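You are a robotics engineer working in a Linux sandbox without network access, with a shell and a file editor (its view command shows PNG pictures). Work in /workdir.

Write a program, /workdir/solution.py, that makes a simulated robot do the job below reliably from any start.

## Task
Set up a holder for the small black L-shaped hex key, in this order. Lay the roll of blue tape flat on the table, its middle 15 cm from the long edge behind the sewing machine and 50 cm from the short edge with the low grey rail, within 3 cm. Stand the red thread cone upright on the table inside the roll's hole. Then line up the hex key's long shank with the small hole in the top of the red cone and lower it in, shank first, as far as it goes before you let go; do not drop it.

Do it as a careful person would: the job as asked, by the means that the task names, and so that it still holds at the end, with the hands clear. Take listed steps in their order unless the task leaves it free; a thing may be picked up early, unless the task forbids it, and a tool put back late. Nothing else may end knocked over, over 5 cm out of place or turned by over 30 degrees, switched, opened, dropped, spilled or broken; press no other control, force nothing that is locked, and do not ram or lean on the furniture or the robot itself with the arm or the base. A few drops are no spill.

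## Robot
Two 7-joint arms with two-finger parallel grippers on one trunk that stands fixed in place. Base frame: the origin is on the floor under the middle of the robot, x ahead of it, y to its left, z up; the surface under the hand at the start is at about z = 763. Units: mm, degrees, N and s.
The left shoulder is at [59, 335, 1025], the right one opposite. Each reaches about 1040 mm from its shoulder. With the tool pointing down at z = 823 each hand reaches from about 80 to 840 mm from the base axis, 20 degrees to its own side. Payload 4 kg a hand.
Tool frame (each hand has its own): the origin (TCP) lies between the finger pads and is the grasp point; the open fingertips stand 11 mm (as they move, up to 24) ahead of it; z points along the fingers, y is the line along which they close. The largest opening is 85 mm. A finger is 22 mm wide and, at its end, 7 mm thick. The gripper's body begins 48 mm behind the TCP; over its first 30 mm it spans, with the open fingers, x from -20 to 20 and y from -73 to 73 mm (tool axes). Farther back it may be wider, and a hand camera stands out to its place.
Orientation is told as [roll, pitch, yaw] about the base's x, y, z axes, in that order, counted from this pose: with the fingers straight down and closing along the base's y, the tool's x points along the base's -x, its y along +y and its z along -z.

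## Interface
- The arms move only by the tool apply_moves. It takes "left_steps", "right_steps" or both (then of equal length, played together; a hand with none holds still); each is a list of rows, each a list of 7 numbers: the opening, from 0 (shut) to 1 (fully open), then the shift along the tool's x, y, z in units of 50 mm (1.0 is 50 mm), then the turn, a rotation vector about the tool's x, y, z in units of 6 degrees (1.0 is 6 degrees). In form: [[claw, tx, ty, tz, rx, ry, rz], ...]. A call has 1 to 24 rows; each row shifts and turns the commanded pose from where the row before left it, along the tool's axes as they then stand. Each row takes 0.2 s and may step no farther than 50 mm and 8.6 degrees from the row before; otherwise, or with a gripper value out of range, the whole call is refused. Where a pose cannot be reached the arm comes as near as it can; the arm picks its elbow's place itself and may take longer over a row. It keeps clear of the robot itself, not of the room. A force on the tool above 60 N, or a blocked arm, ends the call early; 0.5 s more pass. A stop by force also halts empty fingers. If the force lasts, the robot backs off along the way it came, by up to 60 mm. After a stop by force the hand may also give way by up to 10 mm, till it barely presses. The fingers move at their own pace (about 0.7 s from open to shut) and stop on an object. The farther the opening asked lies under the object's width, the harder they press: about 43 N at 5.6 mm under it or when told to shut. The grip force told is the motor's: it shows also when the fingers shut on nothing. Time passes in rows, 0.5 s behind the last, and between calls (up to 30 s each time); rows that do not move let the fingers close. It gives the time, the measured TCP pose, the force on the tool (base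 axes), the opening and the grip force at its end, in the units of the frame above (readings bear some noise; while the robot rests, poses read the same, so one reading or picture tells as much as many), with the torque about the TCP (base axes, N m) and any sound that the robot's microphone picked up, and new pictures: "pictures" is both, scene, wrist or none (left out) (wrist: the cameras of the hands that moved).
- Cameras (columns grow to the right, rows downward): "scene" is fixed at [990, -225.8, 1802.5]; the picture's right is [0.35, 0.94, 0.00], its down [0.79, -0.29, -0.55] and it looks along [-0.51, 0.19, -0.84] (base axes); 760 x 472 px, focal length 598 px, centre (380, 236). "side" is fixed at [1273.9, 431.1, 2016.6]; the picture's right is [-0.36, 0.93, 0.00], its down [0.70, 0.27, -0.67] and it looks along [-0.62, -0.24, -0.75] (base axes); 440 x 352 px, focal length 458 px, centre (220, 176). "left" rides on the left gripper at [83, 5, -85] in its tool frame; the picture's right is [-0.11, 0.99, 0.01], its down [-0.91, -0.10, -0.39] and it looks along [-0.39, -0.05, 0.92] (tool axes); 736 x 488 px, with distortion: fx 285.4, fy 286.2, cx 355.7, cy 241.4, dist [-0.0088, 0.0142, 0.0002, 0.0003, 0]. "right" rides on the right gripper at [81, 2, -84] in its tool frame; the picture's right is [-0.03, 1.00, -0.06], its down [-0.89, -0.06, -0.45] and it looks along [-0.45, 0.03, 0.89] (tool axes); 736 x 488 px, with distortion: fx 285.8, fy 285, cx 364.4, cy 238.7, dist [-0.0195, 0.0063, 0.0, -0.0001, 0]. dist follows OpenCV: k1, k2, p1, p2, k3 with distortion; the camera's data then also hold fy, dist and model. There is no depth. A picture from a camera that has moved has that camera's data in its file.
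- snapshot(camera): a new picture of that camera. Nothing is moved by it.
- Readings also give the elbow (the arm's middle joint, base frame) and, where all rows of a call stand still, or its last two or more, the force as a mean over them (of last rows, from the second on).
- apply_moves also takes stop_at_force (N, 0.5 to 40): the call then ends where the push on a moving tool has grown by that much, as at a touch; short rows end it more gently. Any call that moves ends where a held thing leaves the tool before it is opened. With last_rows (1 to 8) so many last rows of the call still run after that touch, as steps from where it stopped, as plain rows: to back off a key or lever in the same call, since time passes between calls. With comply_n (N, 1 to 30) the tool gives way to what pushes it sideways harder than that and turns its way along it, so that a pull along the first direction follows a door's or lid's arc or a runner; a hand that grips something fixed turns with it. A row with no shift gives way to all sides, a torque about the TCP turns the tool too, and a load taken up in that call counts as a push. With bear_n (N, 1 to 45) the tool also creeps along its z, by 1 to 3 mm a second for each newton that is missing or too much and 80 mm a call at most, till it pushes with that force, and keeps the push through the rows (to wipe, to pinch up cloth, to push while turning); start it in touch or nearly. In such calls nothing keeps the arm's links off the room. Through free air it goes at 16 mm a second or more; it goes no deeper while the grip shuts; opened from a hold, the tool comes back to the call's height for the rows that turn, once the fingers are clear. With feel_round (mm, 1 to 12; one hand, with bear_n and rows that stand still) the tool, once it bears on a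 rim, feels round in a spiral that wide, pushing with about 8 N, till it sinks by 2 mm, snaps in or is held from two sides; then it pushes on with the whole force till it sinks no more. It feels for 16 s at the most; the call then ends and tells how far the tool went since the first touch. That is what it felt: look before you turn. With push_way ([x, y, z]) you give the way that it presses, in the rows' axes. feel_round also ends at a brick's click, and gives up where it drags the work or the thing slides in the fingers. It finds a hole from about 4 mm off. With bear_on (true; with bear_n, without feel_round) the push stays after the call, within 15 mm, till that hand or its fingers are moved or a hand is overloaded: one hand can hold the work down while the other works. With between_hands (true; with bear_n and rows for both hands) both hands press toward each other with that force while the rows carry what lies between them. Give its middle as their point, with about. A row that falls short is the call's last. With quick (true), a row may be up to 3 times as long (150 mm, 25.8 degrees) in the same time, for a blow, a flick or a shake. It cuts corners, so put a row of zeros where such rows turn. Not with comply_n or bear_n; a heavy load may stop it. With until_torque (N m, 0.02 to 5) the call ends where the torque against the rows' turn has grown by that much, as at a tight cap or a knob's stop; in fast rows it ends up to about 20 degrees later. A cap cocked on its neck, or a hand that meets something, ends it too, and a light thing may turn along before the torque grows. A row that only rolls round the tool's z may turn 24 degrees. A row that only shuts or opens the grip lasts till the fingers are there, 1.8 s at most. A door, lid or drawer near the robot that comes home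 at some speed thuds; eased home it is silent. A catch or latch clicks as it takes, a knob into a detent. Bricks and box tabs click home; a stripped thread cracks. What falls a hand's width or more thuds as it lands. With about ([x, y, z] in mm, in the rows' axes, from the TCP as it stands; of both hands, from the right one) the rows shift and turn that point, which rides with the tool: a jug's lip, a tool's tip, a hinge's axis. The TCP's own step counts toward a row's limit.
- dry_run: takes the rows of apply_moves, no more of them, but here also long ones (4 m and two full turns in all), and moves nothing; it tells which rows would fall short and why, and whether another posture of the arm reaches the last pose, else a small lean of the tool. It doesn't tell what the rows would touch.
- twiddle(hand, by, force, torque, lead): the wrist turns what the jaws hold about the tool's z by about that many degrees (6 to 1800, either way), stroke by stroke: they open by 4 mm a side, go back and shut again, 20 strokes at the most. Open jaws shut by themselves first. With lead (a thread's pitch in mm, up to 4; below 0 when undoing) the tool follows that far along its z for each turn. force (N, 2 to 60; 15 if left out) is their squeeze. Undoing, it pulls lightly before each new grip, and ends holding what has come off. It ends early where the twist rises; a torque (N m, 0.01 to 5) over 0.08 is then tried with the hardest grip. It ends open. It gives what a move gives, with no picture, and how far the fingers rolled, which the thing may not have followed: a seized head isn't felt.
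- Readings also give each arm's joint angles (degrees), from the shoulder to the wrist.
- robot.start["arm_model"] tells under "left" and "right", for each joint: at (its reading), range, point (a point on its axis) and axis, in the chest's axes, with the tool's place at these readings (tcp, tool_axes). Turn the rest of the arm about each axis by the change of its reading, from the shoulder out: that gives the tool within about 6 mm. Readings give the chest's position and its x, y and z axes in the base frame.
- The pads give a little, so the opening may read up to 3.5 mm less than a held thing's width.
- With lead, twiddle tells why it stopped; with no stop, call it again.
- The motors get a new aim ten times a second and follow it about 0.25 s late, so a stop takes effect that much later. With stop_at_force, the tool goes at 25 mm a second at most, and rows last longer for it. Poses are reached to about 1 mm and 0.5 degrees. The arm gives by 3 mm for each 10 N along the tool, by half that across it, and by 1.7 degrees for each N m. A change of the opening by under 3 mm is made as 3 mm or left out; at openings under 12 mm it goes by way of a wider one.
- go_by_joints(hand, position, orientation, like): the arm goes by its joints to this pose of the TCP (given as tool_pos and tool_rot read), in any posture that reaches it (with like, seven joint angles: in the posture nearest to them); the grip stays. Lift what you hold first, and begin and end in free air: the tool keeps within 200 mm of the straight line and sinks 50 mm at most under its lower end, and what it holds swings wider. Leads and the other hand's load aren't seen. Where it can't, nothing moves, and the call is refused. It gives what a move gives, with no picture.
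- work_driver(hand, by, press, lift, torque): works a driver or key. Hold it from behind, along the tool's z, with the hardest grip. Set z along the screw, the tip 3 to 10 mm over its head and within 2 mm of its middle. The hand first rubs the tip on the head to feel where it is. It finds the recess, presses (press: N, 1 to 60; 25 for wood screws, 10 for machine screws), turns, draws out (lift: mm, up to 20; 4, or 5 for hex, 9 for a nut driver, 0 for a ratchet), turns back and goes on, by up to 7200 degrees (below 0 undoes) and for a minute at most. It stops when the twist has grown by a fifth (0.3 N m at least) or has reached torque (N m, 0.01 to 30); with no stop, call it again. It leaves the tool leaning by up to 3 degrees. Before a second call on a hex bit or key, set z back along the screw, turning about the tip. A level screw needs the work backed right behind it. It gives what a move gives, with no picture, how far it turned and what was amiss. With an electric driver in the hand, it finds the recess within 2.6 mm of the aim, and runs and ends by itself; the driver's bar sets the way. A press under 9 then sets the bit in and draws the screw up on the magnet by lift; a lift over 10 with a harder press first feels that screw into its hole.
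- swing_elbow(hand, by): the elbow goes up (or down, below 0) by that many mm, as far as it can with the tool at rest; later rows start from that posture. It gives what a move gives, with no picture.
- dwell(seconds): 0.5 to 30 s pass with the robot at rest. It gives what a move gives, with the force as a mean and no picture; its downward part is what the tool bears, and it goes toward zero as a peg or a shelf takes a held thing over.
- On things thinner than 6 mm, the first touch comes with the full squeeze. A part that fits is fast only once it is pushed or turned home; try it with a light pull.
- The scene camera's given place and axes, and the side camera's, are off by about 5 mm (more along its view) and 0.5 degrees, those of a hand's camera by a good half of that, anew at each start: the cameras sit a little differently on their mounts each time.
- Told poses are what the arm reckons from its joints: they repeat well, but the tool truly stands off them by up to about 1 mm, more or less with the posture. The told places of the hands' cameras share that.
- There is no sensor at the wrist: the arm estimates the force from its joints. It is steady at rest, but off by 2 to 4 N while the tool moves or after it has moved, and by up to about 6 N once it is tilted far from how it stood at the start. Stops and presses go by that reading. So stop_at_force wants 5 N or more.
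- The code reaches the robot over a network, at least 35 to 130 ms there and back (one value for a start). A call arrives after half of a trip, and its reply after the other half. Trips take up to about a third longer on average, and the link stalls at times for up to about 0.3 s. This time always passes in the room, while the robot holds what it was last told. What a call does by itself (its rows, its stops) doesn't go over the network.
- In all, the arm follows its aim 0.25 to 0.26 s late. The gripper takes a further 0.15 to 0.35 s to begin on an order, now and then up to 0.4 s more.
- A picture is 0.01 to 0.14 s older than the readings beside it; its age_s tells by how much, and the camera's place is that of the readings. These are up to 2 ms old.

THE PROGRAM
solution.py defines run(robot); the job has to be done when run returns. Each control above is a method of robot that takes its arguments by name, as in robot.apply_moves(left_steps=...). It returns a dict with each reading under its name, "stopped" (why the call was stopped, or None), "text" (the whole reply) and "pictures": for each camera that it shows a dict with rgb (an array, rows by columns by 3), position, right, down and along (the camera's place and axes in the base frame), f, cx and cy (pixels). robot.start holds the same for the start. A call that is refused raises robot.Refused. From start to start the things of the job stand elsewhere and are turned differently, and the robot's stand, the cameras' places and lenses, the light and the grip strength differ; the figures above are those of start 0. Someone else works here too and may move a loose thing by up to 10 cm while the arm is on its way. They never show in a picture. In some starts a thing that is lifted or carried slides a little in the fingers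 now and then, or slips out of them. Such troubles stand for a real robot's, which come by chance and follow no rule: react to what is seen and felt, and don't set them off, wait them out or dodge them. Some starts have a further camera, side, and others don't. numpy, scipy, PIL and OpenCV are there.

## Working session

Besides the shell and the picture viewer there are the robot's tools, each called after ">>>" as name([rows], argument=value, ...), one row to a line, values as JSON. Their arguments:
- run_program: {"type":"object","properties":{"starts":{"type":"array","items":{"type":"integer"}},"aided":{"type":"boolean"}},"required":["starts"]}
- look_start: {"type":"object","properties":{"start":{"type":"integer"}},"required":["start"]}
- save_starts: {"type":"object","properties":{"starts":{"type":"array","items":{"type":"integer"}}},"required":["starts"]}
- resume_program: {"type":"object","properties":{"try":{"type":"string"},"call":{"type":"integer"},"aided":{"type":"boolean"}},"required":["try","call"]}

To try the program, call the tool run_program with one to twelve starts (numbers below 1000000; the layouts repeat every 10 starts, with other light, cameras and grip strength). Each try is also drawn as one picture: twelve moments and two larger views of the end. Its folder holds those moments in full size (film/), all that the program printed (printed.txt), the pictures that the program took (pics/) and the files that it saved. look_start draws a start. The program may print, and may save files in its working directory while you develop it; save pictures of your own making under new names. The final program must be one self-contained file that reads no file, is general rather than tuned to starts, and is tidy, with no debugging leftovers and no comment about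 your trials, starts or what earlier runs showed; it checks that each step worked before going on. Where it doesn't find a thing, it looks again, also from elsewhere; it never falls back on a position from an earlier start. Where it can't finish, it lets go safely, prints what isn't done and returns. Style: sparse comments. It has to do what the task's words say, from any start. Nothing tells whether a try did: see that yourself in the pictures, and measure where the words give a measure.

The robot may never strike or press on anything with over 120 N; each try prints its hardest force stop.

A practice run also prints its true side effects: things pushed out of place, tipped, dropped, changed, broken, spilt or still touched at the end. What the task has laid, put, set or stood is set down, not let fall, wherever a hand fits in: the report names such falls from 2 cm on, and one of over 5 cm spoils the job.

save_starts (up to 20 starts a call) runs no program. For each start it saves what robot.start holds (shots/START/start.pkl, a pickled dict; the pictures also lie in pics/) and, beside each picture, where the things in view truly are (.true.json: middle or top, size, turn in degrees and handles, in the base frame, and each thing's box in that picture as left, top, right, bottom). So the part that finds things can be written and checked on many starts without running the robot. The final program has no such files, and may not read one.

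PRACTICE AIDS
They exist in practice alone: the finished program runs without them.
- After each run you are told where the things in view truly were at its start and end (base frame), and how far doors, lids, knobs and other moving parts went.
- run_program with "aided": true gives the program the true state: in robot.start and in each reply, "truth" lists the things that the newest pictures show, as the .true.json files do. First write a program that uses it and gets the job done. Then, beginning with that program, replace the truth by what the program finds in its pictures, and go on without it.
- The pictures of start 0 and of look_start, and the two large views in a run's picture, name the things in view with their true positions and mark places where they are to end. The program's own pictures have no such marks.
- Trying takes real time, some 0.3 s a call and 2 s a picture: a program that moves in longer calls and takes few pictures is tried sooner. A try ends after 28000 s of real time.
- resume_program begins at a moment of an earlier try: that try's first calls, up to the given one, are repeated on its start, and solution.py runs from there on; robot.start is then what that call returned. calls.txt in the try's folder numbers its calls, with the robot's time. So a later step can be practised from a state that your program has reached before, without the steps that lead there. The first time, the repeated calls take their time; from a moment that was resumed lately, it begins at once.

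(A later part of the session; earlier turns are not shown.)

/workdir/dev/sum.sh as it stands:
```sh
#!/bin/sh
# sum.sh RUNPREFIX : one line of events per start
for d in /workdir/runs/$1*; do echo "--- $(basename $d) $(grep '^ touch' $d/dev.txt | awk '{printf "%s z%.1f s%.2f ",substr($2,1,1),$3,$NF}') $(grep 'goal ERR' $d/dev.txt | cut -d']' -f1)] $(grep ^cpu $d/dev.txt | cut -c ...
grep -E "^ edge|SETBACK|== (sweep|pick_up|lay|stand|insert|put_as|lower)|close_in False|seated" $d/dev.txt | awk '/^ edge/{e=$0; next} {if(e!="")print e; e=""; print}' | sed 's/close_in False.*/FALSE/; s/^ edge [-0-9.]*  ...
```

>>> run_program(starts=[24,28,16,21], aided=true)

```text
start 24: the program ran to its end; ended at 424 s after 222 calls; force stops 0; side effects: none; picture: runs/028_start24/film.png
truly, at the start (base frame, mm): masking tape middle [293.0, -53.0, 770.0], turned -156.0 degrees; table's back leaf top [357.0, 28.0, 758.0], turned 87.0 degrees; red thread cone middle [294.0, 283.0, 817.0], turned -136.0 degrees; hex key middle [468.0, -277.0, 760.0], turned 127.0 degrees; brown patch middle [629.0, -258.0, 863.0], its own corners [[690.0, -321.0, 863.0], [679.0, -186.0, 863.0], [567.0, -195.0, 863.0], [578.0, -331.0, 863.0]], 100% lying open; brown patch middle [630.0, -259.0, 860.0], its own corners [[691.0, -321.0, 860.0], [686.0, -191.0, 860.0], [574.0, -191.0, 860.0], [573.0, -327.0, 860.0]], 100% lying open; brown patch middle [631.0, -259.0, 861.0], its own corners [[684.0, -330.0, 861.0], [696.0, -201.0, 861.0], [578.0, -189.0, 861.0], [572.0, -324.0, 861.0]], 100% lying open; tied bundle of patches middle [627.0, -259.0, 844.0], turned 89.0 degrees; tied bundle of patches middle [630.0, -257.0, 812.0], turned 90.0 degrees; foot lifter lever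 middle [758.0, -23.0, 873.0], turned to 80.0 degrees (shut 0.0, open 80.0); foot pressure knob middle [815.0, -36.0, 1030.0], turned to 0.0 degrees (shut -180.0, open 180.0); tied bundle of patches middle [628.0, -256.0, 777.0], turned 90.0 degrees; blue thread cone middle [407.0, 281.0, 817.0], turned 90.0 degrees; thread take-up lever middle [885.0, -26.0, 990.0], turned to 0.0 degrees (shut -2.0, open 58.0)
truly, at the end (base frame, mm): masking tape middle [361.0, -83.0, 770.0], turned -157.0 degrees; table's back leaf top [357.0, 28.0, 758.0], turned 87.0 degrees; red thread cone middle [361.0, -83.0, 817.0], turned -136.0 degrees; hex key middle [381.0, -93.0, 833.0], turned 152.0 degrees; blue thread cone middle [407.0, 281.0, 817.0], turned 90.0 degrees; brown thread cone middle [588.0, 448.0, 844.0], turned 87.0 degrees; brown patch middle [629.0, -258.0, 863.0], its own corners [[690.0, -321.0, 863.0], [679.0, -186.0, 863.0], [567.0, -195.0, 863.0], [578.0, -331.0, 863.0]], 100% lying open; brown patch middle [630.0, -259.0, 860.0], its own corners [[691.0, -321.0, 860.0], [686.0, -191.0, 860.0], [574.0, -191.0, 860.0], [573.0, -327.0, 860.0]], 100% lying open; brown patch middle [631.0, -259.0, 861.0], its own corners [[684.0, -330.0, 861.0], [696.0, -201.0, 861.0], [578.0, -189.0, 861.0], [572.0, -324.0, 861.0]], 100% lying open; brown patch middle [601.0, -449.0, 775.0], its own corners [[620.0, -535.0, 775.0], [682.0, -414.0, 775.0], [582.0, -363.0, 775.0], [520.0, -484.0, 775.0]], 100% lying open; brown patch middle [603.0, -451.0, 773.0], its own corners [[626.0, -536.0, 773.0], [682.0, -412.0, 773.0], [572.0, -369.0, 773.0], [523.0, -489.0, 773.0]], 100% lying open; tied bundle of patches middle [627.0, -259.0, 844.0], turned 89.0 degrees
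truly, parts that move: foot lifter lever turns from 0 (shut) to 80 (open) degrees: 80 at the start, 80 to 80 on the way, 80 at the end; foot pressure knob turns from -180 (shut) to 180 (open) degrees: 0 at the start, 0 to 0 on the way, 0 at the end; thread take-up lever turns from -2 (shut) to 58 (open) degrees: 0 at the start, 0 to 0 on the way, 0 at the end; presser foot slides from 0 (shut) to 12 (open) mm: 12 at the start, 12 to 12 on the way, 12 at the end; bobbin slide plate slides from 0 (shut) to 50 (open) mm: 0 at the start, 0 to 0 on the way, 0 at the end
Setback: the left hand did not get where it was sent: out of reach
Setback: the left hand did not get where it was sent: out of reach
Setback: the fingers did not get round the hex key
Setback: the left hand did not get where it was sent: out of reach
Setback: the left hand did not get where it was sent: out of reach
The holder is set up, with the key in it.

start 28: the program ran to its end; ended at 320 s after 172 calls; force stops 0; side effects: none; picture: runs/028_start28/film.png
truly, at the start (base frame, mm): masking tape middle [370.0, 212.0, 764.0], turned 72.0 degrees; table's back leaf top [388.0, 94.0, 752.0], turned 88.0 degrees; red thread cone middle [390.0, 89.0, 811.0], turned -96.0 degrees; hex key middle [350.0, -187.0, 753.0], turned -61.0 degrees; blue thread cone middle [426.0, 343.0, 811.0], turned 78.0 degrees; brown patch middle [657.0, -193.0, 860.0], its own corners [[720.0, -255.0, 859.0], [707.0, -120.0, 859.0], [595.0, -130.0, 860.0], [607.0, -265.0, 860.0]], 100% lying open; brown patch middle [657.0, -193.0, 857.0], its own corners [[717.0, -255.0, 857.0], [714.0, -126.0, 857.0], [602.0, -125.0, 857.0], [600.0, -260.0, 857.0]], 100% lying open; brown patch middle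 [660.0, -193.0, 858.0], its own corners [[713.0, -263.0, 858.0], [724.0, -134.0, 858.0], [607.0, -122.0, 858.0], [601.0, -258.0, 858.0]], 100% lying open; tied bundle of patches middle [658.0, -193.0, 840.0], turned 89.0 degrees
truly, at the end (base frame, mm): masking tape middle [391.0, -16.0, 764.0], turned 73.0 degrees; table's back leaf top [388.0, 94.0, 752.0], turned 88.0 degrees; red thread cone middle [391.0, -16.0, 811.0], turned -96.0 degrees; hex key middle [369.0, -13.0, 826.0], turned -1.0 degrees; blue thread cone middle [426.0, 343.0, 811.0], turned 78.0 degrees; brown thread cone middle [619.0, 514.0, 838.0], turned 88.0 degrees; brown patch middle [633.0, -383.0, 770.0], its own corners [[653.0, -469.0, 770.0], [714.0, -348.0, 770.0], [614.0, -297.0, 770.0], [552.0, -418.0, 770.0]], 100% lying open; brown patch middle [657.0, -193.0, 860.0], its own corners [[720.0, -255.0, 859.0], [707.0, -120.0, 859.0], [595.0, -130.0, 860.0], [607.0, -265.0, 860.0]], 100% lying open; brown patch middle [657.0, -193.0, 857.0], its own corners [[717.0, -255.0, 857.0], [714.0, -126.0, 857.0], [602.0, -125.0, 857.0], [600.0, -260.0, 857.0]], 100% lying open; brown patch middle [635.0, -384.0, 769.0], its own corners [[658.0, -469.0, 769.0], [714.0, -346.0, 769.0], [604.0, -303.0, 769.0], [555.0, -423.0, 769.0]], 100% lying open; brown patch middle [660.0, -193.0, 858.0], its own corners [[713.0, -263.0, 858.0], [724.0, -134.0, 858.0], [607.0, -122.0, 858.0], [601.0, -258.0, 858.0]], 100% lying open
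truly, parts that move: foot lifter lever turns from 0 (shut) to 80 (open) degrees: 80 at the start, 80 to 80 on the way, 80 at the end; foot pressure knob turns from -180 (shut) to 180 (open) degrees: 0 at the start, 0 to 0 on the way, 0 at the end; winder latch turns from 0 (shut) to 22 (open) degrees: 0 at the start, 0 to 0 on the way, 0 at the end; thread take-up lever turns from -2 (shut) to 58 (open) degrees: 0 at the start, 0 to 0 on the way, 0 at the end; main tension knob turns from -180 (shut) to 180 (open) degrees: 0 at the start, 0 to 0 on the way, 0 at the end
The holder is set up, with the key in it.

start 16: the program ran to its end; ended at 333 s after 188 calls; force stops 0; side effects: none; picture: runs/028_start16/film.png
truly, at the start (base frame, mm): masking tape middle [338.0, 21.0, 766.0], turned -111.0 degrees; table's back leaf top [360.0, 65.0, 755.0], turned 88.0 degrees; red thread cone middle [452.0, 156.0, 814.0], turned -100.0 degrees; hex key middle [461.0, -204.0, 756.0], turned -125.0 degrees; blue thread cone middle [394.0, 324.0, 814.0], turned 128.0 degrees; brown patch middle [636.0, -217.0, 856.0], its own corners [[699.0, -279.0, 856.0], [685.0, -144.0, 856.0], [573.0, -155.0, 856.0], [587.0, -290.0, 856.0]], 100% lying open; brown patch middle [638.0, -218.0, 854.0], its own corners [[699.0, -278.0, 854.0], [693.0, -149.0, 854.0], [581.0, -151.0, 854.0], [582.0, -286.0, 854.0]], 100% lying open; brown patch middle [639.0, -218.0, 855.0], its own corners [[693.0, -288.0, 855.0], [702.0, -158.0, 855.0], [585.0, -148.0, 855.0], [581.0, -283.0, 855.0]], 100% lying open; tied bundle of patches middle [634.0, -218.0, 836.0], turned 89.0 degrees; tied bundle of patches middle [637.0, -215.0, 804.0], turned 91.0 degrees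; tied bundle of patches middle [636.0, -214.0, 772.0], turned 91.0 degrees; gold bobbin middle [838.0, 207.0, 1019.0], turned 88.0 degrees; winder latch middle [837.0, 231.0, 1016.0], turned to 0.0 degrees (shut 0.0, open 22.0); brown thread cone middle [584.0, 489.0, 841.0], turned 88.0 degrees; foot pressure knob middle [819.0, 9.0, 1026.0], turned to 0.0 degrees (shut -180.0, open 180.0); foot lifter lever middle [761.0, 21.0, 870.0], turned to 80.0 degrees (shut 0.0, open 80.0)
truly, at the end (base frame, mm): masking tape middle [363.0, -47.0, 766.0], turned -112.0 degrees; table's back leaf top [360.0, 65.0, 755.0], turned 88.0 degrees; red thread cone middle [363.0, -47.0, 814.0], turned -100.0 degrees; hex key middle [384.0, -61.0, 829.0], turned 155.0 degrees; blue thread cone middle [394.0, 324.0, 814.0], turned 128.0 degrees; brown thread cone middle [584.0, 489.0, 841.0], turned 88.0 degrees; brown patch middle [612.0, -408.0, 772.0], its own corners [[633.0, -494.0, 772.0], [693.0, -372.0, 772.0], [591.0, -322.0, 772.0], [532.0, -444.0, 772.0]], 100% lying open; brown patch middle [636.0, -217.0, 856.0], its own corners [[699.0, -279.0, 856.0], [685.0, -144.0, 856.0], [573.0, -155.0, 856.0], [587.0, -290.0, 856.0]], 100% lying open; brown patch middle [614.0, -409.0, 770.0], its own corners [[639.0, -494.0, 770.0], [692.0, -370.0, 770.0], [582.0, -329.0, 770.0], [535.0, -450.0, 770.0]], 100% lying open; brown patch middle [638.0, -218.0, 854.0], its own corners [[699.0, -278.0, 854.0], [693.0, -149.0, 854.0], [581.0, -151.0, 854.0], [582.0, -286.0, 854.0]], 100% lying open; brown patch middle [639.0, -218.0, 855.0], its own corners [[693.0, -288.0, 855.0], [702.0, -158.0, 855.0], [585.0, -148.0, 855.0], [581.0, -283.0, 855.0]], 100% lying open; tied bundle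 of patches middle [616.0, -409.0, 762.0], turned 61.0 degrees; tied bundle of patches middle [634.0, -218.0, 836.0], turned 89.0 degrees
truly, parts that move: winder latch turns from 0 (shut) to 22 (open) degrees: 0 at the start, 0 to 0 on the way, 0 at the end; foot pressure knob turns from -180 (shut) to 180 (open) degrees: 0 at the start, 0 to 0 on the way, 0 at the end; foot lifter lever turns from 0 (shut) to 80 (open) degrees: 80 at the start, 80 to 80 on the way, 80 at the end; presser foot slides from 0 (shut) to 12 (open) mm: 12 at the start, 12 to 12 on the way, 12 at the end; thread take-up lever turns from -2 (shut) to 58 (open) degrees: 0 at the start, 0 to 0 on the way, 0 at the end; bobbin slide plate slides from 0 (shut) to 50 (open) mm: 0 at the start, 0 to 0 on the way, 0 at the end
Setback: the left hand did not get where it was sent: out of reach
The holder is set up, with the key in it.

start 21: the program ran to its end; ended at 308 s after 180 calls; force stops 0; side effects: none; picture: runs/028_start21/film.png
truly, at the start (base frame, mm): masking tape middle [706.0, -33.0, 765.0], turned -5.0 degrees; table's back leaf top [739.0, 37.0, 752.0], turned 45.0 degrees; red thread cone middle [803.0, 217.0, 811.0], turned 128.0 degrees; hex key middle [413.0, -147.0, 753.0], turned 124.0 degrees
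truly, at the end (base frame, mm): masking tape middle [670.0, -43.0, 765.0], turned -7.0 degrees; table's back leaf top [739.0, 37.0, 752.0], turned 45.0 degrees; red thread cone middle [668.0, -42.0, 811.0], turned 128.0 degrees; hex key middle [664.0, -18.0, 826.0], turned -80.0 degrees; blue thread cone middle [957.0, 207.0, 811.0], turned 86.0 degrees; brown patch middle [597.0, -480.0, 768.0], its own corners [[553.0, -556.0, 768.0], [680.0, -509.0, 768.0], [641.0, -403.0, 768.0], [513.0, -451.0, 768.0]], 100% lying open; brown patch middle [597.0, -482.0, 767.0], its own corners [[557.0, -560.0, 767.0], [681.0, -507.0, 767.0], [629.0, -401.0, 767.0], [512.0, -457.0, 767.0]], 100% lying open; brown patch middle [746.0, -357.0, 856.0], its own corners [[749.0, -446.0, 856.0], [832.0, -338.0, 856.0], [743.0, -269.0, 856.0], [660.0, -377.0, 856.0]], 100% lying open; tied bundle of patches middle [599.0, -483.0, 759.0], turned 17.0 degrees; brown patch middle [746.0, -359.0, 854.0], its own corners [[750.0, -445.0, 853.0], [834.0, -347.0, 854.0], [751.0, -271.0, 854.0], [659.0, -370.0, 854.0]], 100% lying open; brown patch middle [747.0, -360.0, 855.0], its own corners [[739.0, -448.0, 855.0], [834.0, -360.0, 855.0], [756.0, -272.0, 855.0], [660.0, -368.0, 855.0]], 100% lying open; tied bundle of patches middle [744.0, -357.0, 837.0], turned 46.0 degrees
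truly, parts that move: foot lifter lever turns from 0 (shut) to 80 (open) degrees: 80 at the start, 80 to 80 on the way, 80 at the end; foot pressure knob turns from -180 (shut) to 180 (open) degrees: 0 at the start, 0 to 0 on the way, 0 at the end; presser foot slides from 0 (shut) to 12 (open) mm: 12 at the start, 12 to 12 on the way, 12 at the end; thread take-up lever turns from -2 (shut) to 58 (open) degrees: 0 at the start, 0 to 0 on the way, 0 at the end
The holder is set up, with the key in it.
```

```bash
cd /workdir && dev/sum.sh 028
```

```text
--- 028_start16 r z754.9 s0.91 l z755.3 s1.00  goal ERR [-3.7 -1.6 -1.1] cpu 16.0
lay_roll;e -2.6 U319 V213.7 a-147.0;sw;e -2.6 U311 V236.8 a-177.8;sw;e -1.3 U314 V68.0 a-178.3;sw;e -2.0 U357 V26.3 a-89.5;sw;e -2.3 U392 V71.1 a-0.6;sw;!! SETBACK the left hand did not get where it was sent: out of reach;lay_roll;pick_up;stand_cone;pick_up;insert_key;e -2.4 U394 V20.2 a-1.1;pick_up;lower_key; seated True;
--- 028_start21 r z752.1 s1.00 l z0.0 s0.77  goal ERR [1.2 4.1 0.8] cpu 17.5
lay_roll;e -1.9 U271 V-1.3 a100.5;sw;e -1.9 U240 V5.6 a-130.2;sw;e -0.2 U210 V36.6 a-134.6;sw;e -4.2 U264 V28.9 a-67.5;sw;e 0.1 U292 V69.8 a-1.0;sw;e 0.1 U291 V19.7 a-0.8;lay_roll;pick_up;stand_cone;pick_up;insert_key;e -2.5 U292 V21.8 a-0.6;pick_up;lower_key; seated True;
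--- 028_start24 r z758.5 s0.95 l z758.9 s1.00  goal ERR [-0.2  0.1 -0. ] cpu 33.1
lay_roll;e 0.1 U356 V248.7 a-39.2;sw;e -1.0 U325 V214.1 a-39.4;sw;e -1.0 U334 V249.0 a9.6;sw;!! SETBACK the left hand did not get where it was sent: out of reach;lay_roll;e 1.3 U361 V76.4 a9.5;sw;!! SETBACK the left hand did not get where it was sent: out of reach;lay_roll;pick_up;stand_cone;pick_up;insert_key;e -0.3 U365 V20.8 a0.4;!! SETBACK the fingers did not get round the hex key;insert_key;e -0.3 U364 V18.8 a0.8;sw;!! SETBACK the left hand did not get where it was sent: out of reach;insert_key;e 0.3 U366 V21.2 a1.2;sw;!! SETBACK the left hand did not get where it was sent: out of reach;insert_key;e 0.3 U366 V16.2 a1.0;pick_up;lower_key; seated True;
--- 028_start28 r z752.5 s0.99 l z751.4 s1.00  goal ERR [-3.  -0.1 -0.8] cpu 36.6
lay_roll;e -4.5 U281 V126.5 a148.5;sw;e -4.7 U336 V147.4 a71.8;sw;e -3.7 U379 V132.0 a66.6;sw;e -3.4 U402 V94.4 a-0.2;sw;e -3.4 U406 V18.8 a-0.0;lay_roll;pick_up;stand_cone;pick_up;insert_key;e -4.0 U407 V18.5 a-0.4;pick_up;lower_key; seated True;
```

```bash
cd /workdir && wc -l dev/p*.py && cat dev/p1_base.py dev/p2_view.py
```

```text
  104 dev/p1_base.py
  185 dev/p2_view.py
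  464 dev/p3_things.py
  121 dev/p4_kin.py
  210 dev/p5_arms.py
  679 dev/p6_job.py
    4 dev/pk.py
 1767 total
"""Sets up the hex key's holder: tape roll to its place, red cone into the roll, key into the cone.

Units are mm, degrees and N, in the base frame. A pose is a pair (position, axes as columns).
"""
from contextlib import suppress
from copy import copy
from dataclasses import dataclass, replace
from functools import cached_property, partial
from itertools import islice, product

import cv2
import numpy as np
from scipy.ndimage import binary_dilation, gaussian_filter1d, map_coordinates
from scipy.spatial import cKDTree
from scipy.spatial.transform import Rotation

STEPS = ("laying the roll in its place", "standing the cone in the roll", "lowering the key into the cone")
GOAL_FROM_RAIL_EDGE = 500.0
GOAL_FROM_BACK_EDGE = 150.0
MOST_ROUNDS, MOST_STROKES = 18, 12

ROUGH_TABLE_Z = 760.0
STRIP = (1220.0, 480.0)  # the part of the table behind the sewing machine
# Kept out of, as (from along, from inward, up to height): the work beside the machine, the machine, its thread stand.
FIXTURES = ((0.0, 480.0, 160.0), (470.0, 480.0, 350.0), (1000.0, 250.0, 900.0))
TRAVEL_HEIGHT = 230.0
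LEAST_GAP, AMPLE_GAP = 6.0, 30.0
SLACK = 8.0  # to the joints' limits
TIGHT = {"slack": 4.0, "least_gap": 0.0}  # the margins where there is no other way
SWINGS = (0, 20, -20, 40, -40, 60, -60)  # of the elbow, from straight up

FULL_OPENING, FINGER_WIDTH = 85.0, 22.0
TOUCH_FORCE, SWEEP_FORCE = 6.0, 9.0
STEERING = 10.0  # how far the key may be turned in the course of a push
UP = np.array([0.0, 0.0, 1.0])
TOOL_DOWN = np.diag([-1.0, 1.0, -1.0])
NOWHERE = (np.zeros(3), np.eye(3))


class Setback(Exception):
    """A step did not work; the scene has to be looked at again."""


# ---------------------------------------------------------------- geometry

def norm(v):
    return np.linalg.norm(v, axis=-1)


def unit(v):
    v = np.asarray(v, float)
    return v / np.maximum(norm(v), 1e-9)[..., None]


def level(v):
    return np.asarray(v, float) * [1, 1, 0]


def heading(degrees):
    a = np.radians(degrees)
    return np.stack([np.cos(a), np.sin(a), np.zeros_like(a)], -1)


def bearing(v):
    return np.degrees(np.arctan2(v[..., 1], v[..., 0]))


def spin(degrees_vector):
    return Rotation.from_rotvec(degrees_vector, degrees=True).as_matrix()


def angle(a, b):
    return np.degrees(np.arccos(np.clip(unit(a) @ unit(b), -1, 1)))


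def turn_between(a, b):
    return np.degrees(np.arctan2(np.cross(a, b)[2], a @ b))


def swing_onto(a, b):
    return spin(unit(np.cross(a, b)) * angle(a, b))


def axes(z, x):
    z = unit(z)
    x = unit(x - z * (x @ z))
    return np.column_stack([x, np.cross(z, x), z])


def downward(way, lean):
    """Tool axes with the camera on that side, and the fingers leaning that way from straight down."""
    return axes(np.tan(np.radians(lean)) * way - UP, way)


def spokes(axis, count):
    other = heading(0.0) if abs(axis[0]) < 0.8 else heading(90.0)
    return heading(np.arange(count) * 360.0 / count) @ axes(axis, other).T


def tip_reach(opening):
    """How far the fingertips stand ahead of the TCP."""
    return np.interp(opening, [0, 15, 30, 45, 60, 72, 85], [24.2, 24.0, 23.2, 21.4, 18.5, 15.2, 11.0])


# ---------------------------------------------------------------- pictures

class View:
    """A picture with its camera. mount corrects the camera's told place, in its own axes."""

    def __init__(self, picture, mount=(0.0, 0.0, 0.0), weight=1.0):
        self.axes = np.array([picture[k] for k in ("right", "down", "along")], float)
        self.place = np.asarray(picture["position"], float) + np.asarray(mount) @ self.axes
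        self.focal = np.array([picture["f"], picture.get("fy", picture["f"])], float)
        self.centre = np.array([picture["cx"], picture["cy"]], float) - 0.5
        self.dist = np.asarray(picture.get("dist", np.zeros(5)), float)
        self.weight, self.lines = weight, {}
        rgb = cv2.GaussianBlur(np.asarray(picture["rgb"], np.float32), (0, 0), 0.6)
        self.size = np.array(rgb.shape[1::-1])
        some = rgb[::4, ::4].reshape(-1, 3)
        low = some.min(1)
        pale = some[(low >= 0.7 * np.percentile(low, 95)) & (low > 0.55 * some.max(1))]
        self.rgb = rgb / (np.median(pale, 0) if len(pale) else np.float32(180))

    def project(self, points):
        local = (np.asarray(points) - self.place) @ self.axes.T
        depth = np.maximum(local[..., 2], 1.0)
        x, y = local[..., 0] / depth, local[..., 1] / depth
        k1, k2, p1, p2, k3 = self.dist
        r2 = np.minimum(x * x + y * y, 3.2)
        gain = 1 + r2 * (k1 + r2 * (k2 + r2 * k3)) + 2 * np.clip(p1 * y + p2 * x, -0.02, 0.02)
        return np.stack([x * gain + p2 * r2, y * gain + p1 * r2], -1) * self.focal + self.centre

    def on_plane(self, pixel, z):
        ray = np.append((pixel - self.centre) / self.focal, 1.0)
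        for _ in range(5):
            ray[:2] += (pixel - self.project(self.place + 100 * ray @ self.axes)) / self.focal
        ray = ray @ self.axes
        return self.place + ray * (z - self.place[2]) / min(ray[2], -1e-3)

    def covers(self, pixels, margin=2):
        return np.all((pixels >= margin) & (pixels <= self.size - 1 - margin), -1)

    def pixels_per_mm(self, point):
        return self.focal[0] / max((point - self.place) @ self.axes[2], 20.0)

    def seen_at(self, image, points):
        return sample(image, self.project(points), "constant")

    @cached_property
    def bright(self):
        return self.rgb.max(2)

    @cached_property
    def blueness(self):
        r, g, b = np.moveaxis(self.rgb, 2, 0)
        return np.maximum((b - r - np.maximum(g - b, 0)) / (b + r + 0.15), 0)

    @cached_property
    def redness(self):
        r, g, b = np.moveaxis(self.rgb, 2, 0)
        return np.maximum((r - np.maximum(g, b) - np.maximum(g - b, 0)) / (r + g + 0.12), 0.06)

    @cached_property
    def bare(self):
        """1 where the picture looks like the pale table top."""
        low = self.rgb.min(2)
        return ((low > 0.4) & (low > 0.72 * self.bright)).astype(np.float32)

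    def dark_lines(self, width):
        """Contrast of dark lines up to that many pixels wide."""
        width = round(width)
        if width not in self.lines:
            beside = closed(self.bright, width)
            self.lines[width] = cv2.GaussianBlur((beside - self.bright) / (beside + 0.1), (0, 0), max(0.3 * width, 0.4))
        return self.lines[width]


def closed(image, width):
    size = 2 * int(width * 0.6 + 3) + 1
    return cv2.morphologyEx(image, cv2.MORPH_CLOSE, cv2.getStructuringElement(cv2.MORPH_ELLIPSE, (size, size)))


def sample(image, pixels, mode="nearest"):
    return map_coordinates(image, [pixels[..., 1], pixels[..., 0]], order=1, mode=mode)


def peaks(scores):
    """Sub-sample index of the highest value in each row."""
    rows = np.arange(len(scores))
    at = np.clip(scores.argmax(1), 1, scores.shape[1] - 2)
    a, b, c = scores[rows, at - 1], scores[rows, at], scores[rows, at + 1]
    return at + np.clip(0.5 * (c - a) / np.maximum(2 * b - a - c, 1e-9), -1, 1)


def find_edges(view, image, pixels, normals, reach, least):
    """Offsets along the normals to where the image falls off, and which of them count."""
    steps = np.arange(-reach - 2, reach + 2.25, 0.5)
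    values = sample(image, pixels[:, None] + normals[:, None] * steps[:, None])
    drop = values[:, :-8] - values[:, 8:]
    rough = steps[4:-4][(drop * (1 - 0.3 * (steps[4:-4] / reach) ** 2)).argmax(1)]
    near = rough[:, None] + np.arange(-4, 4.25, 0.5)
    across = pixels[:, None] + normals[:, None] * near[..., None]
    colours = np.stack([sample(view.rgb[..., k], across) for k in range(3)], -1)
    change = colours[:, 11] - colours[:, 5]
    slope = (gaussian_filter1d(colours, 1.0, axis=1, order=1) * change[:, None]).sum(-1)
    offsets = rough - 2 + 0.5 * peaks(slope[:, 4:13])
    return offsets, (drop.max(1) > least) & view.covers(pixels, reach)


def find_ridges(view, image, pixels, normals, reach, least):
    steps = np.arange(-reach, reach + 0.25, 0.5)
    values = sample(image, pixels[:, None] + normals[:, None] * steps[:, None])
    offsets = -reach + 0.5 * peaks(values)
    return offsets, (values.max(1) > least) & (abs(offsets) < reach - 0.5) & view.covers(pixels, reach)


@dataclass
class Outline:
    """Model points (by index) to be matched in one view, along normals in its picture."""
    index: np.ndarray
    normals: np.ndarray
    image: np.ndarray
    least: float
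    find: object = find_edges
    weight: float = 1.0


def picture_normals(view, points, along, outward):
    pixels = view.project(points)
    normals = unit(view.project(points + along) - pixels)[:, ::-1] * [1, -1]
    side = ((view.project(points + outward) - pixels) * normals).sum(1)
    return normals * np.where(side < 0, -1, 1)[:, None]


def fit(points_of, outlines_of, views, spread, reaches):
    """Fits a model's parameters (0 at first, with that spread) to its outlines in the views.

    Returns them and, for each view, the share of the outline that lies where the model has it.
    """
    spread = np.asarray(spread, float)
    x = np.zeros(len(spread))
    for reach_mm in reaches:
        points = points_of(x)
        nudged = np.array([points_of(x + 0.01 * step) for step in np.diag(spread)])
        slopes, gaps, weights, owners = [], [], [], []
        for k, view in enumerate(views):
            pixels = view.project(points)
            motion = (view.project(nudged) - pixels) * 100
            reach = float(np.clip(np.ceil(reach_mm * view.pixels_per_mm(points.mean(0))), 3, 40))
            for o in outlines_of(x, view):
                gap, found = o.find(view, o.image, pixels[o.index], o.normals, reach, o.least)
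                slopes.append((motion[:, o.index] * o.normals).sum(-1).T)
                gaps.append(gap)
                weights.append(found * o.weight * view.weight)
                owners.append(np.full((len(gap), 2), (k, reach)))
        slopes, gaps, weights, owners = map(np.concatenate, (slopes, gaps, weights, owners))
        left = gaps
        for share in (0.6, 0.4, 0.25, 0.15, 0.15):
            w = weights / (1 + (left / np.maximum(share * owners[:, 1], 0.8)) ** 2) ** 2
            step = np.linalg.solve(slopes.T * w @ slopes + np.eye(len(x)), slopes.T @ (w * gaps) - x / spread)
            left = gaps - slopes @ step
        x = x + step * spread
    matched = (weights > 0) & (abs(left) < 2.0)
    return x, [matched[owners[:, 0] == k].mean() for k in range(len(views))]


def calibrate(view, tool):
    """The correction to a hand camera's told place, from where its picture shows the open pads."""
    edges = [((9.7, 44.0, 10.8), (9.7, 49.0, 10.8), (1, 0, 0), 10),
             ((6.5, 41.9, 10.8), (-6.0, 41.9, 10.8), (0, -1, 0), 10),
             ((-11.1, 42.6, 5.0), (-11.1, 42.6, -20.0), (0, -1, 0), 14),
             ((9.7, 50.0, 9.5), (9.7, 50.0, 3.0), (0, 1, 0), 5)]
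    points, along, outward = (np.concatenate(part) for part in zip(*[
        (np.linspace(a, b, n), np.tile(unit(np.subtract(b, a)), (n, 1)), np.tile(out, (n, 1)))
        for a, b, out, n in edges]))
    points, along, outward = (np.concatenate([p, p * [1, -1, 1]]) @ tool[1].T for p in (points, along, outward))
    points = points + tool[0]
    dark = -np.log(view.bright + 0.1)
    normals = picture_normals(view, points, along, outward)
    shifts = np.array(list(product(np.arange(-9, 9.1, 0.75), np.arange(-9, 9.1, 0.75), np.arange(-18, 18.1, 1.5))))
    pixels = view.project(points - (shifts @ view.axes)[:, None])
    drop = sample(dark, pixels - 2 * normals) - sample(dark, pixels + 2 * normals)
    rough = shifts[np.clip(drop, -0.1, 0.6).mean(1).argmax()]
    fine, shares = fit(lambda x: points - (rough + x) @ view.axes,
                       lambda x, _: [Outline(np.arange(len(points)), normals, dark, 0.15)],
                       [view], [3, 3, 3], (1, 1))
    return rough + fine, shares[0]
```

```bash
cd /workdir && cat dev/p5_arms.py
```

```text
# ---------------------------------------------------------------- the arms

class Arm:
    """One arm with its gripper and camera. readings is shared with the other arm."""

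    def __init__(self, robot, side, readings):
        self.robot, self.side, self.readings = robot, side, readings
        self.chain = Chain(robot.start, side)
        self.opening = FULL_OPENING
        self.load = None  # what it holds, in the tool's frame
        self.mount, self.mount_share = np.zeros(3), 0.68
        self.first_view = self.view_of(robot.start["pictures"][side])
        position, frame = self.pose
        self.eye, self.gaze = (self.first_view.place - position) @ frame, self.first_view.axes[2] @ frame

    def reading(self, name):
        return np.array(self.readings[f"{self.side}_{name}"], float)

    @property
    def pose(self):
        turn = Rotation.from_euler("xyz", self.reading("tool_rot"), degrees=True)
        return self.reading("tool_pos"), turn.as_matrix() @ TOOL_DOWN

    @property
    def joints(self):
        return self.reading("joint angles")

    @property
    def held(self):
        return self.load.carried(NOWHERE, self.pose)

    @property
    def loaded(self):
        return self.load is not None and self.reading("grip_width") > 0.35 * self.load.WIDTH

    def hold(self, thing):
        self.load = thing.carried(self.pose, NOWHERE)

    def view_of(self, picture):
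        if self.mount_share < 0.9 and self.reading("grip_width") > FULL_OPENING - 1:
            mount, share = calibrate(View(picture), self.pose)
            if share > self.mount_share:
                self.mount, self.mount_share = mount, share
        return View(picture, self.mount)

    def look(self):
        return self.view_of(self.robot.snapshot(camera=self.side)["pictures"][self.side])

    def looking(self, place, target):
        """The pose in which the camera looks from a place at a target."""
        outward = level(target - self.chain.shoulder)
        frame = axes(target - place, outward) @ axes(self.gaze, heading(0.0)).T
        return place - frame @ self.eye, frame

    def call(self, control, **arguments):
        try:
            self.readings.update(control(**arguments))
        except self.robot.Refused as refusal:
            raise Setback(f"the {self.side} arm refused a move: {refusal}") from None
        return self.readings["stopped"]

    def follow(self, poses, **options):
        poses = [self.pose, *poses]
        for first in range(0, len(poses) - 1, 24):
            part = poses[first:first + 25]
            rows = [[self.opening / FULL_OPENING, *(b[0] - a[0]) @ a[1] / 50,
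                     *Rotation.from_matrix(a[1].T @ b[1]).as_rotvec(degrees=True) / 6] for a, b in zip(part, part[1:])]
            stopped = self.call(self.robot.apply_moves, **{f"{self.side}_steps": np.array(rows).tolist()}, **options)
            if stopped:
                return stopped
        return None

    def expect_at(self, pose, stopped):
        if stopped or apart(self.pose, pose) > 8:
            raise Setback(f"the {self.side} hand did not get where it was sent: {stopped or 'out of reach'}")

    def move(self, *poses, step=30.0, **options):
        self.expect_at(poses[-1], self.follow(route([self.pose, *poses], step), **options))

    def move_joints(self, pose, joints):
        angles = Rotation.from_matrix(pose[1] @ TOOL_DOWN).as_euler("xyz", degrees=True)
        self.expect_at(pose, self.call(self.robot.go_by_joints, hand=self.side, position=pose[0].tolist(),
                                       orientation=angles.tolist(), like=joints.tolist()))

    def feel(self, pose, step, expected=0.0):
        """Goes toward a pose till it touches, and returns how far short it ended.

        A stop that comes sooner than expected is tried again, as the force reading is noisy.
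        """
        for _ in range(4):
            before = self.pose
            stopped = self.follow(line(before, pose, step, 2.0), stop_at_force=TOUCH_FORCE)
            if not stopped or "as was asked" not in stopped:
                self.expect_at(pose, stopped)
                return 0.0
            if apart(self.pose, pose) < expected or apart(self.pose, before) < 2:
                break
        return apart(self.pose, pose)

    def grip(self, opening):
        self.opening = opening
        self.follow([self.pose] * 3)

    def let_go(self, opening):
        self.load = None
        self.grip(opening)


def hand_spheres(opening):
    """Spheres (x, y, z, radius, in the tool's frame) that wrap the fingers, the gripper, its camera and the wrist."""
    half, tip = opening / 2, tip_reach(opening)
    finger = np.array([*((x, half + 5, tip - back, 7) for x in (-5, 5) for back in (7, 19, 31)),
                       *np.linspace((0, half + 12, tip - 48, 18), (0, 44 + half / 5, -62, 22), 3)])
    body = [(0, 0, -66, 27), (0, 0, -96, 39), (0, 0, -122, 40), *((0, 0, z, 46) for z in range(-160, -290, -40))]
    camera = [(88, 0, -98, 35), (55, 0, -125, 30), (50, 0, -175, 45)]
    return np.concatenate([finger, finger * [1, -1, 1, 1], body, camera])


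def crowding(gap):
    return np.maximum(AMPLE_GAP - gap, 0)


class Space:
    """The room that one arm has, between the things on the table and the rest of the robot."""
    LINK_RADIUS = 50.0

    def __init__(self, table, obstacles, chain, other_chain, other_joints):
        self.table, self.chain = table, chain
        pose, points, _ = other_chain.forward(other_joints)
        robot = [in_poses(hand_spheres(FULL_OPENING)[:, :3], [pose])[0],
                 np.linspace(points[1], points[3], 12), np.linspace(points[3], points[5], 10),
                 np.linspace(chain.shoulder - 280 * UP, chain.shoulder, 8), np.linspace(700 * UP, 1800 * UP, 25)]
        self.robot, self.obstacles = cKDTree(np.concatenate(robot)), cKDTree(obstacles)

    def gaps(self, centres, radii):
        places = self.table.local(centres)
        reach = np.max(radii) + AMPLE_GAP
        return np.min([self.obstacles.query(centres, distance_upper_bound=reach)[0],
                       self.robot.query(centres, distance_upper_bound=reach + self.LINK_RADIUS)[0] - self.LINK_RADIUS,
                       *(((fixture - places) * [1, 1, -1]).max(-1) for fixture in FIXTURES),
                       STRIP[0] - places[..., 0]], 0) - radii

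    def hand_gaps(self, poses, opening, load=None):
        spheres = hand_spheres(opening)
        if load:
            spheres = np.concatenate([spheres, np.pad(load.points[::len(load.points) // 75 + 1], ((0, 0), (0, 1)))])
        centres, radii = in_poses(spheres[:, :3], poses), spheres[:, 3]
        places = self.table.local(centres)
        in_table = (places[..., 2] - radii < -4) & (places[..., 1] + radii > self.table.edge)
        return np.where(in_table, 0, self.gaps(centres, radii)).min(1)

    def track(self, joints, poses, slack=SLACK):
        """The joint angles at the last pose, if the arm gets through all of them with its forearm clear."""
        path = self.chain.track(joints, poses, slack)
        if path is None:
            return None
        points = np.array([self.chain.forward(joints)[1] for joints in path[::-3]])
        forearm = np.linspace(points[:, 3], points[:, 5], 6)
        clear = min(self.gaps(forearm, self.LINK_RADIUS).min(), forearm[..., 2].min() - self.table.z - self.LINK_RADIUS)
        return path[-1] if clear > 2 * slack else None

    def passage(self, start, end, opening, load, long_way=False):
        """The best clear way for the hand and its load: straight, round a side, or else over the top."""
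        poses = [start, *line(start, end, 25.0, 12.0, long_way)]
        ramp = np.clip((0.5 - abs(np.linspace(-0.5, 0.5, len(poses)))) / 0.35, 0, 1)[:, None]
        side = np.cross(UP, unit(level(end[0] - start[0])))
        detours = [(0, 0 * ramp)] + [(400 + rise, UP * rise + 0 * ramp) for rise in (70, 130, 180)]
        for size, sign in product(range(30, 250, 35), (1, -1)):
            detours += [(0.3 * size, sign * size * side * ramp), (0.6 * size, sign * size * side + 0 * ramp)]
        best, least = None, np.inf
        for cost, offsets in sorted(detours, key=lambda detour: detour[0]):
            if cost > least:
                break
            way = route([start, *map(shifted, poses, offsets), end], 26.0, 13.0)
            room = self.chain.elbow_room(in_poses(-self.chain.hand * UP, way))
            if room.min() < min(4.0, room[[0, -1]].min() - 0.3):
                continue
            gaps = self.hand_gaps(way, opening, load)
            overhang = np.maximum(60 - self.table.local(np.array([p for p, _ in way]))[:, :2].min(1), 0)
            cost += 3 * crowding(gaps).max() + 3 * crowding(gaps).mean() + 8 * overhang.mean()
            if gaps.min() > min(LEAST_GAP, gaps[0] - 1) and cost < least:
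                best, least = way, cost
        return best

    def ways(self, start, load, endings):
        """Clear ways to carry the load from start through one of the endings, with that ending."""
        opening = load.WIDTH
        for ending in endings:
            if not all(self.chain.postures(pose, SWINGS[:5]) for pose in ending):
                continue
            if self.hand_gaps(route(ending), load.OPENING).min() < LEAST_GAP:
                continue
            gaps = self.hand_gaps([start, ending[0], *route(ending[:-1])], opening, load)
            if gaps.min() < min(LEAST_GAP, gaps[0] - 1):
                continue
            far_turn = Rotation.from_matrix(ending[0][1] @ start[1].T).magnitude() > np.radians(110)
            for long_way in (False, True)[:1 + far_turn]:
                way = self.passage(start, ending[0], opening, load, long_way)
                if way:
                    yield way, ending

    def sweeps(self, start, load, endings):
        """Like ways, for fingertips that sweep the load over the table."""
        for touch, end in endings:
            swept = load.carried(NOWHERE, start).carried(touch, NOWHERE)
            gaps = self.hand_gaps([touch, *line(touch, end, 15.0)], Key.SPAN, swept)
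            if gaps.min() > min(LEAST_GAP, gaps[0] - 1):
                yield line(start, touch), [touch, end]
```

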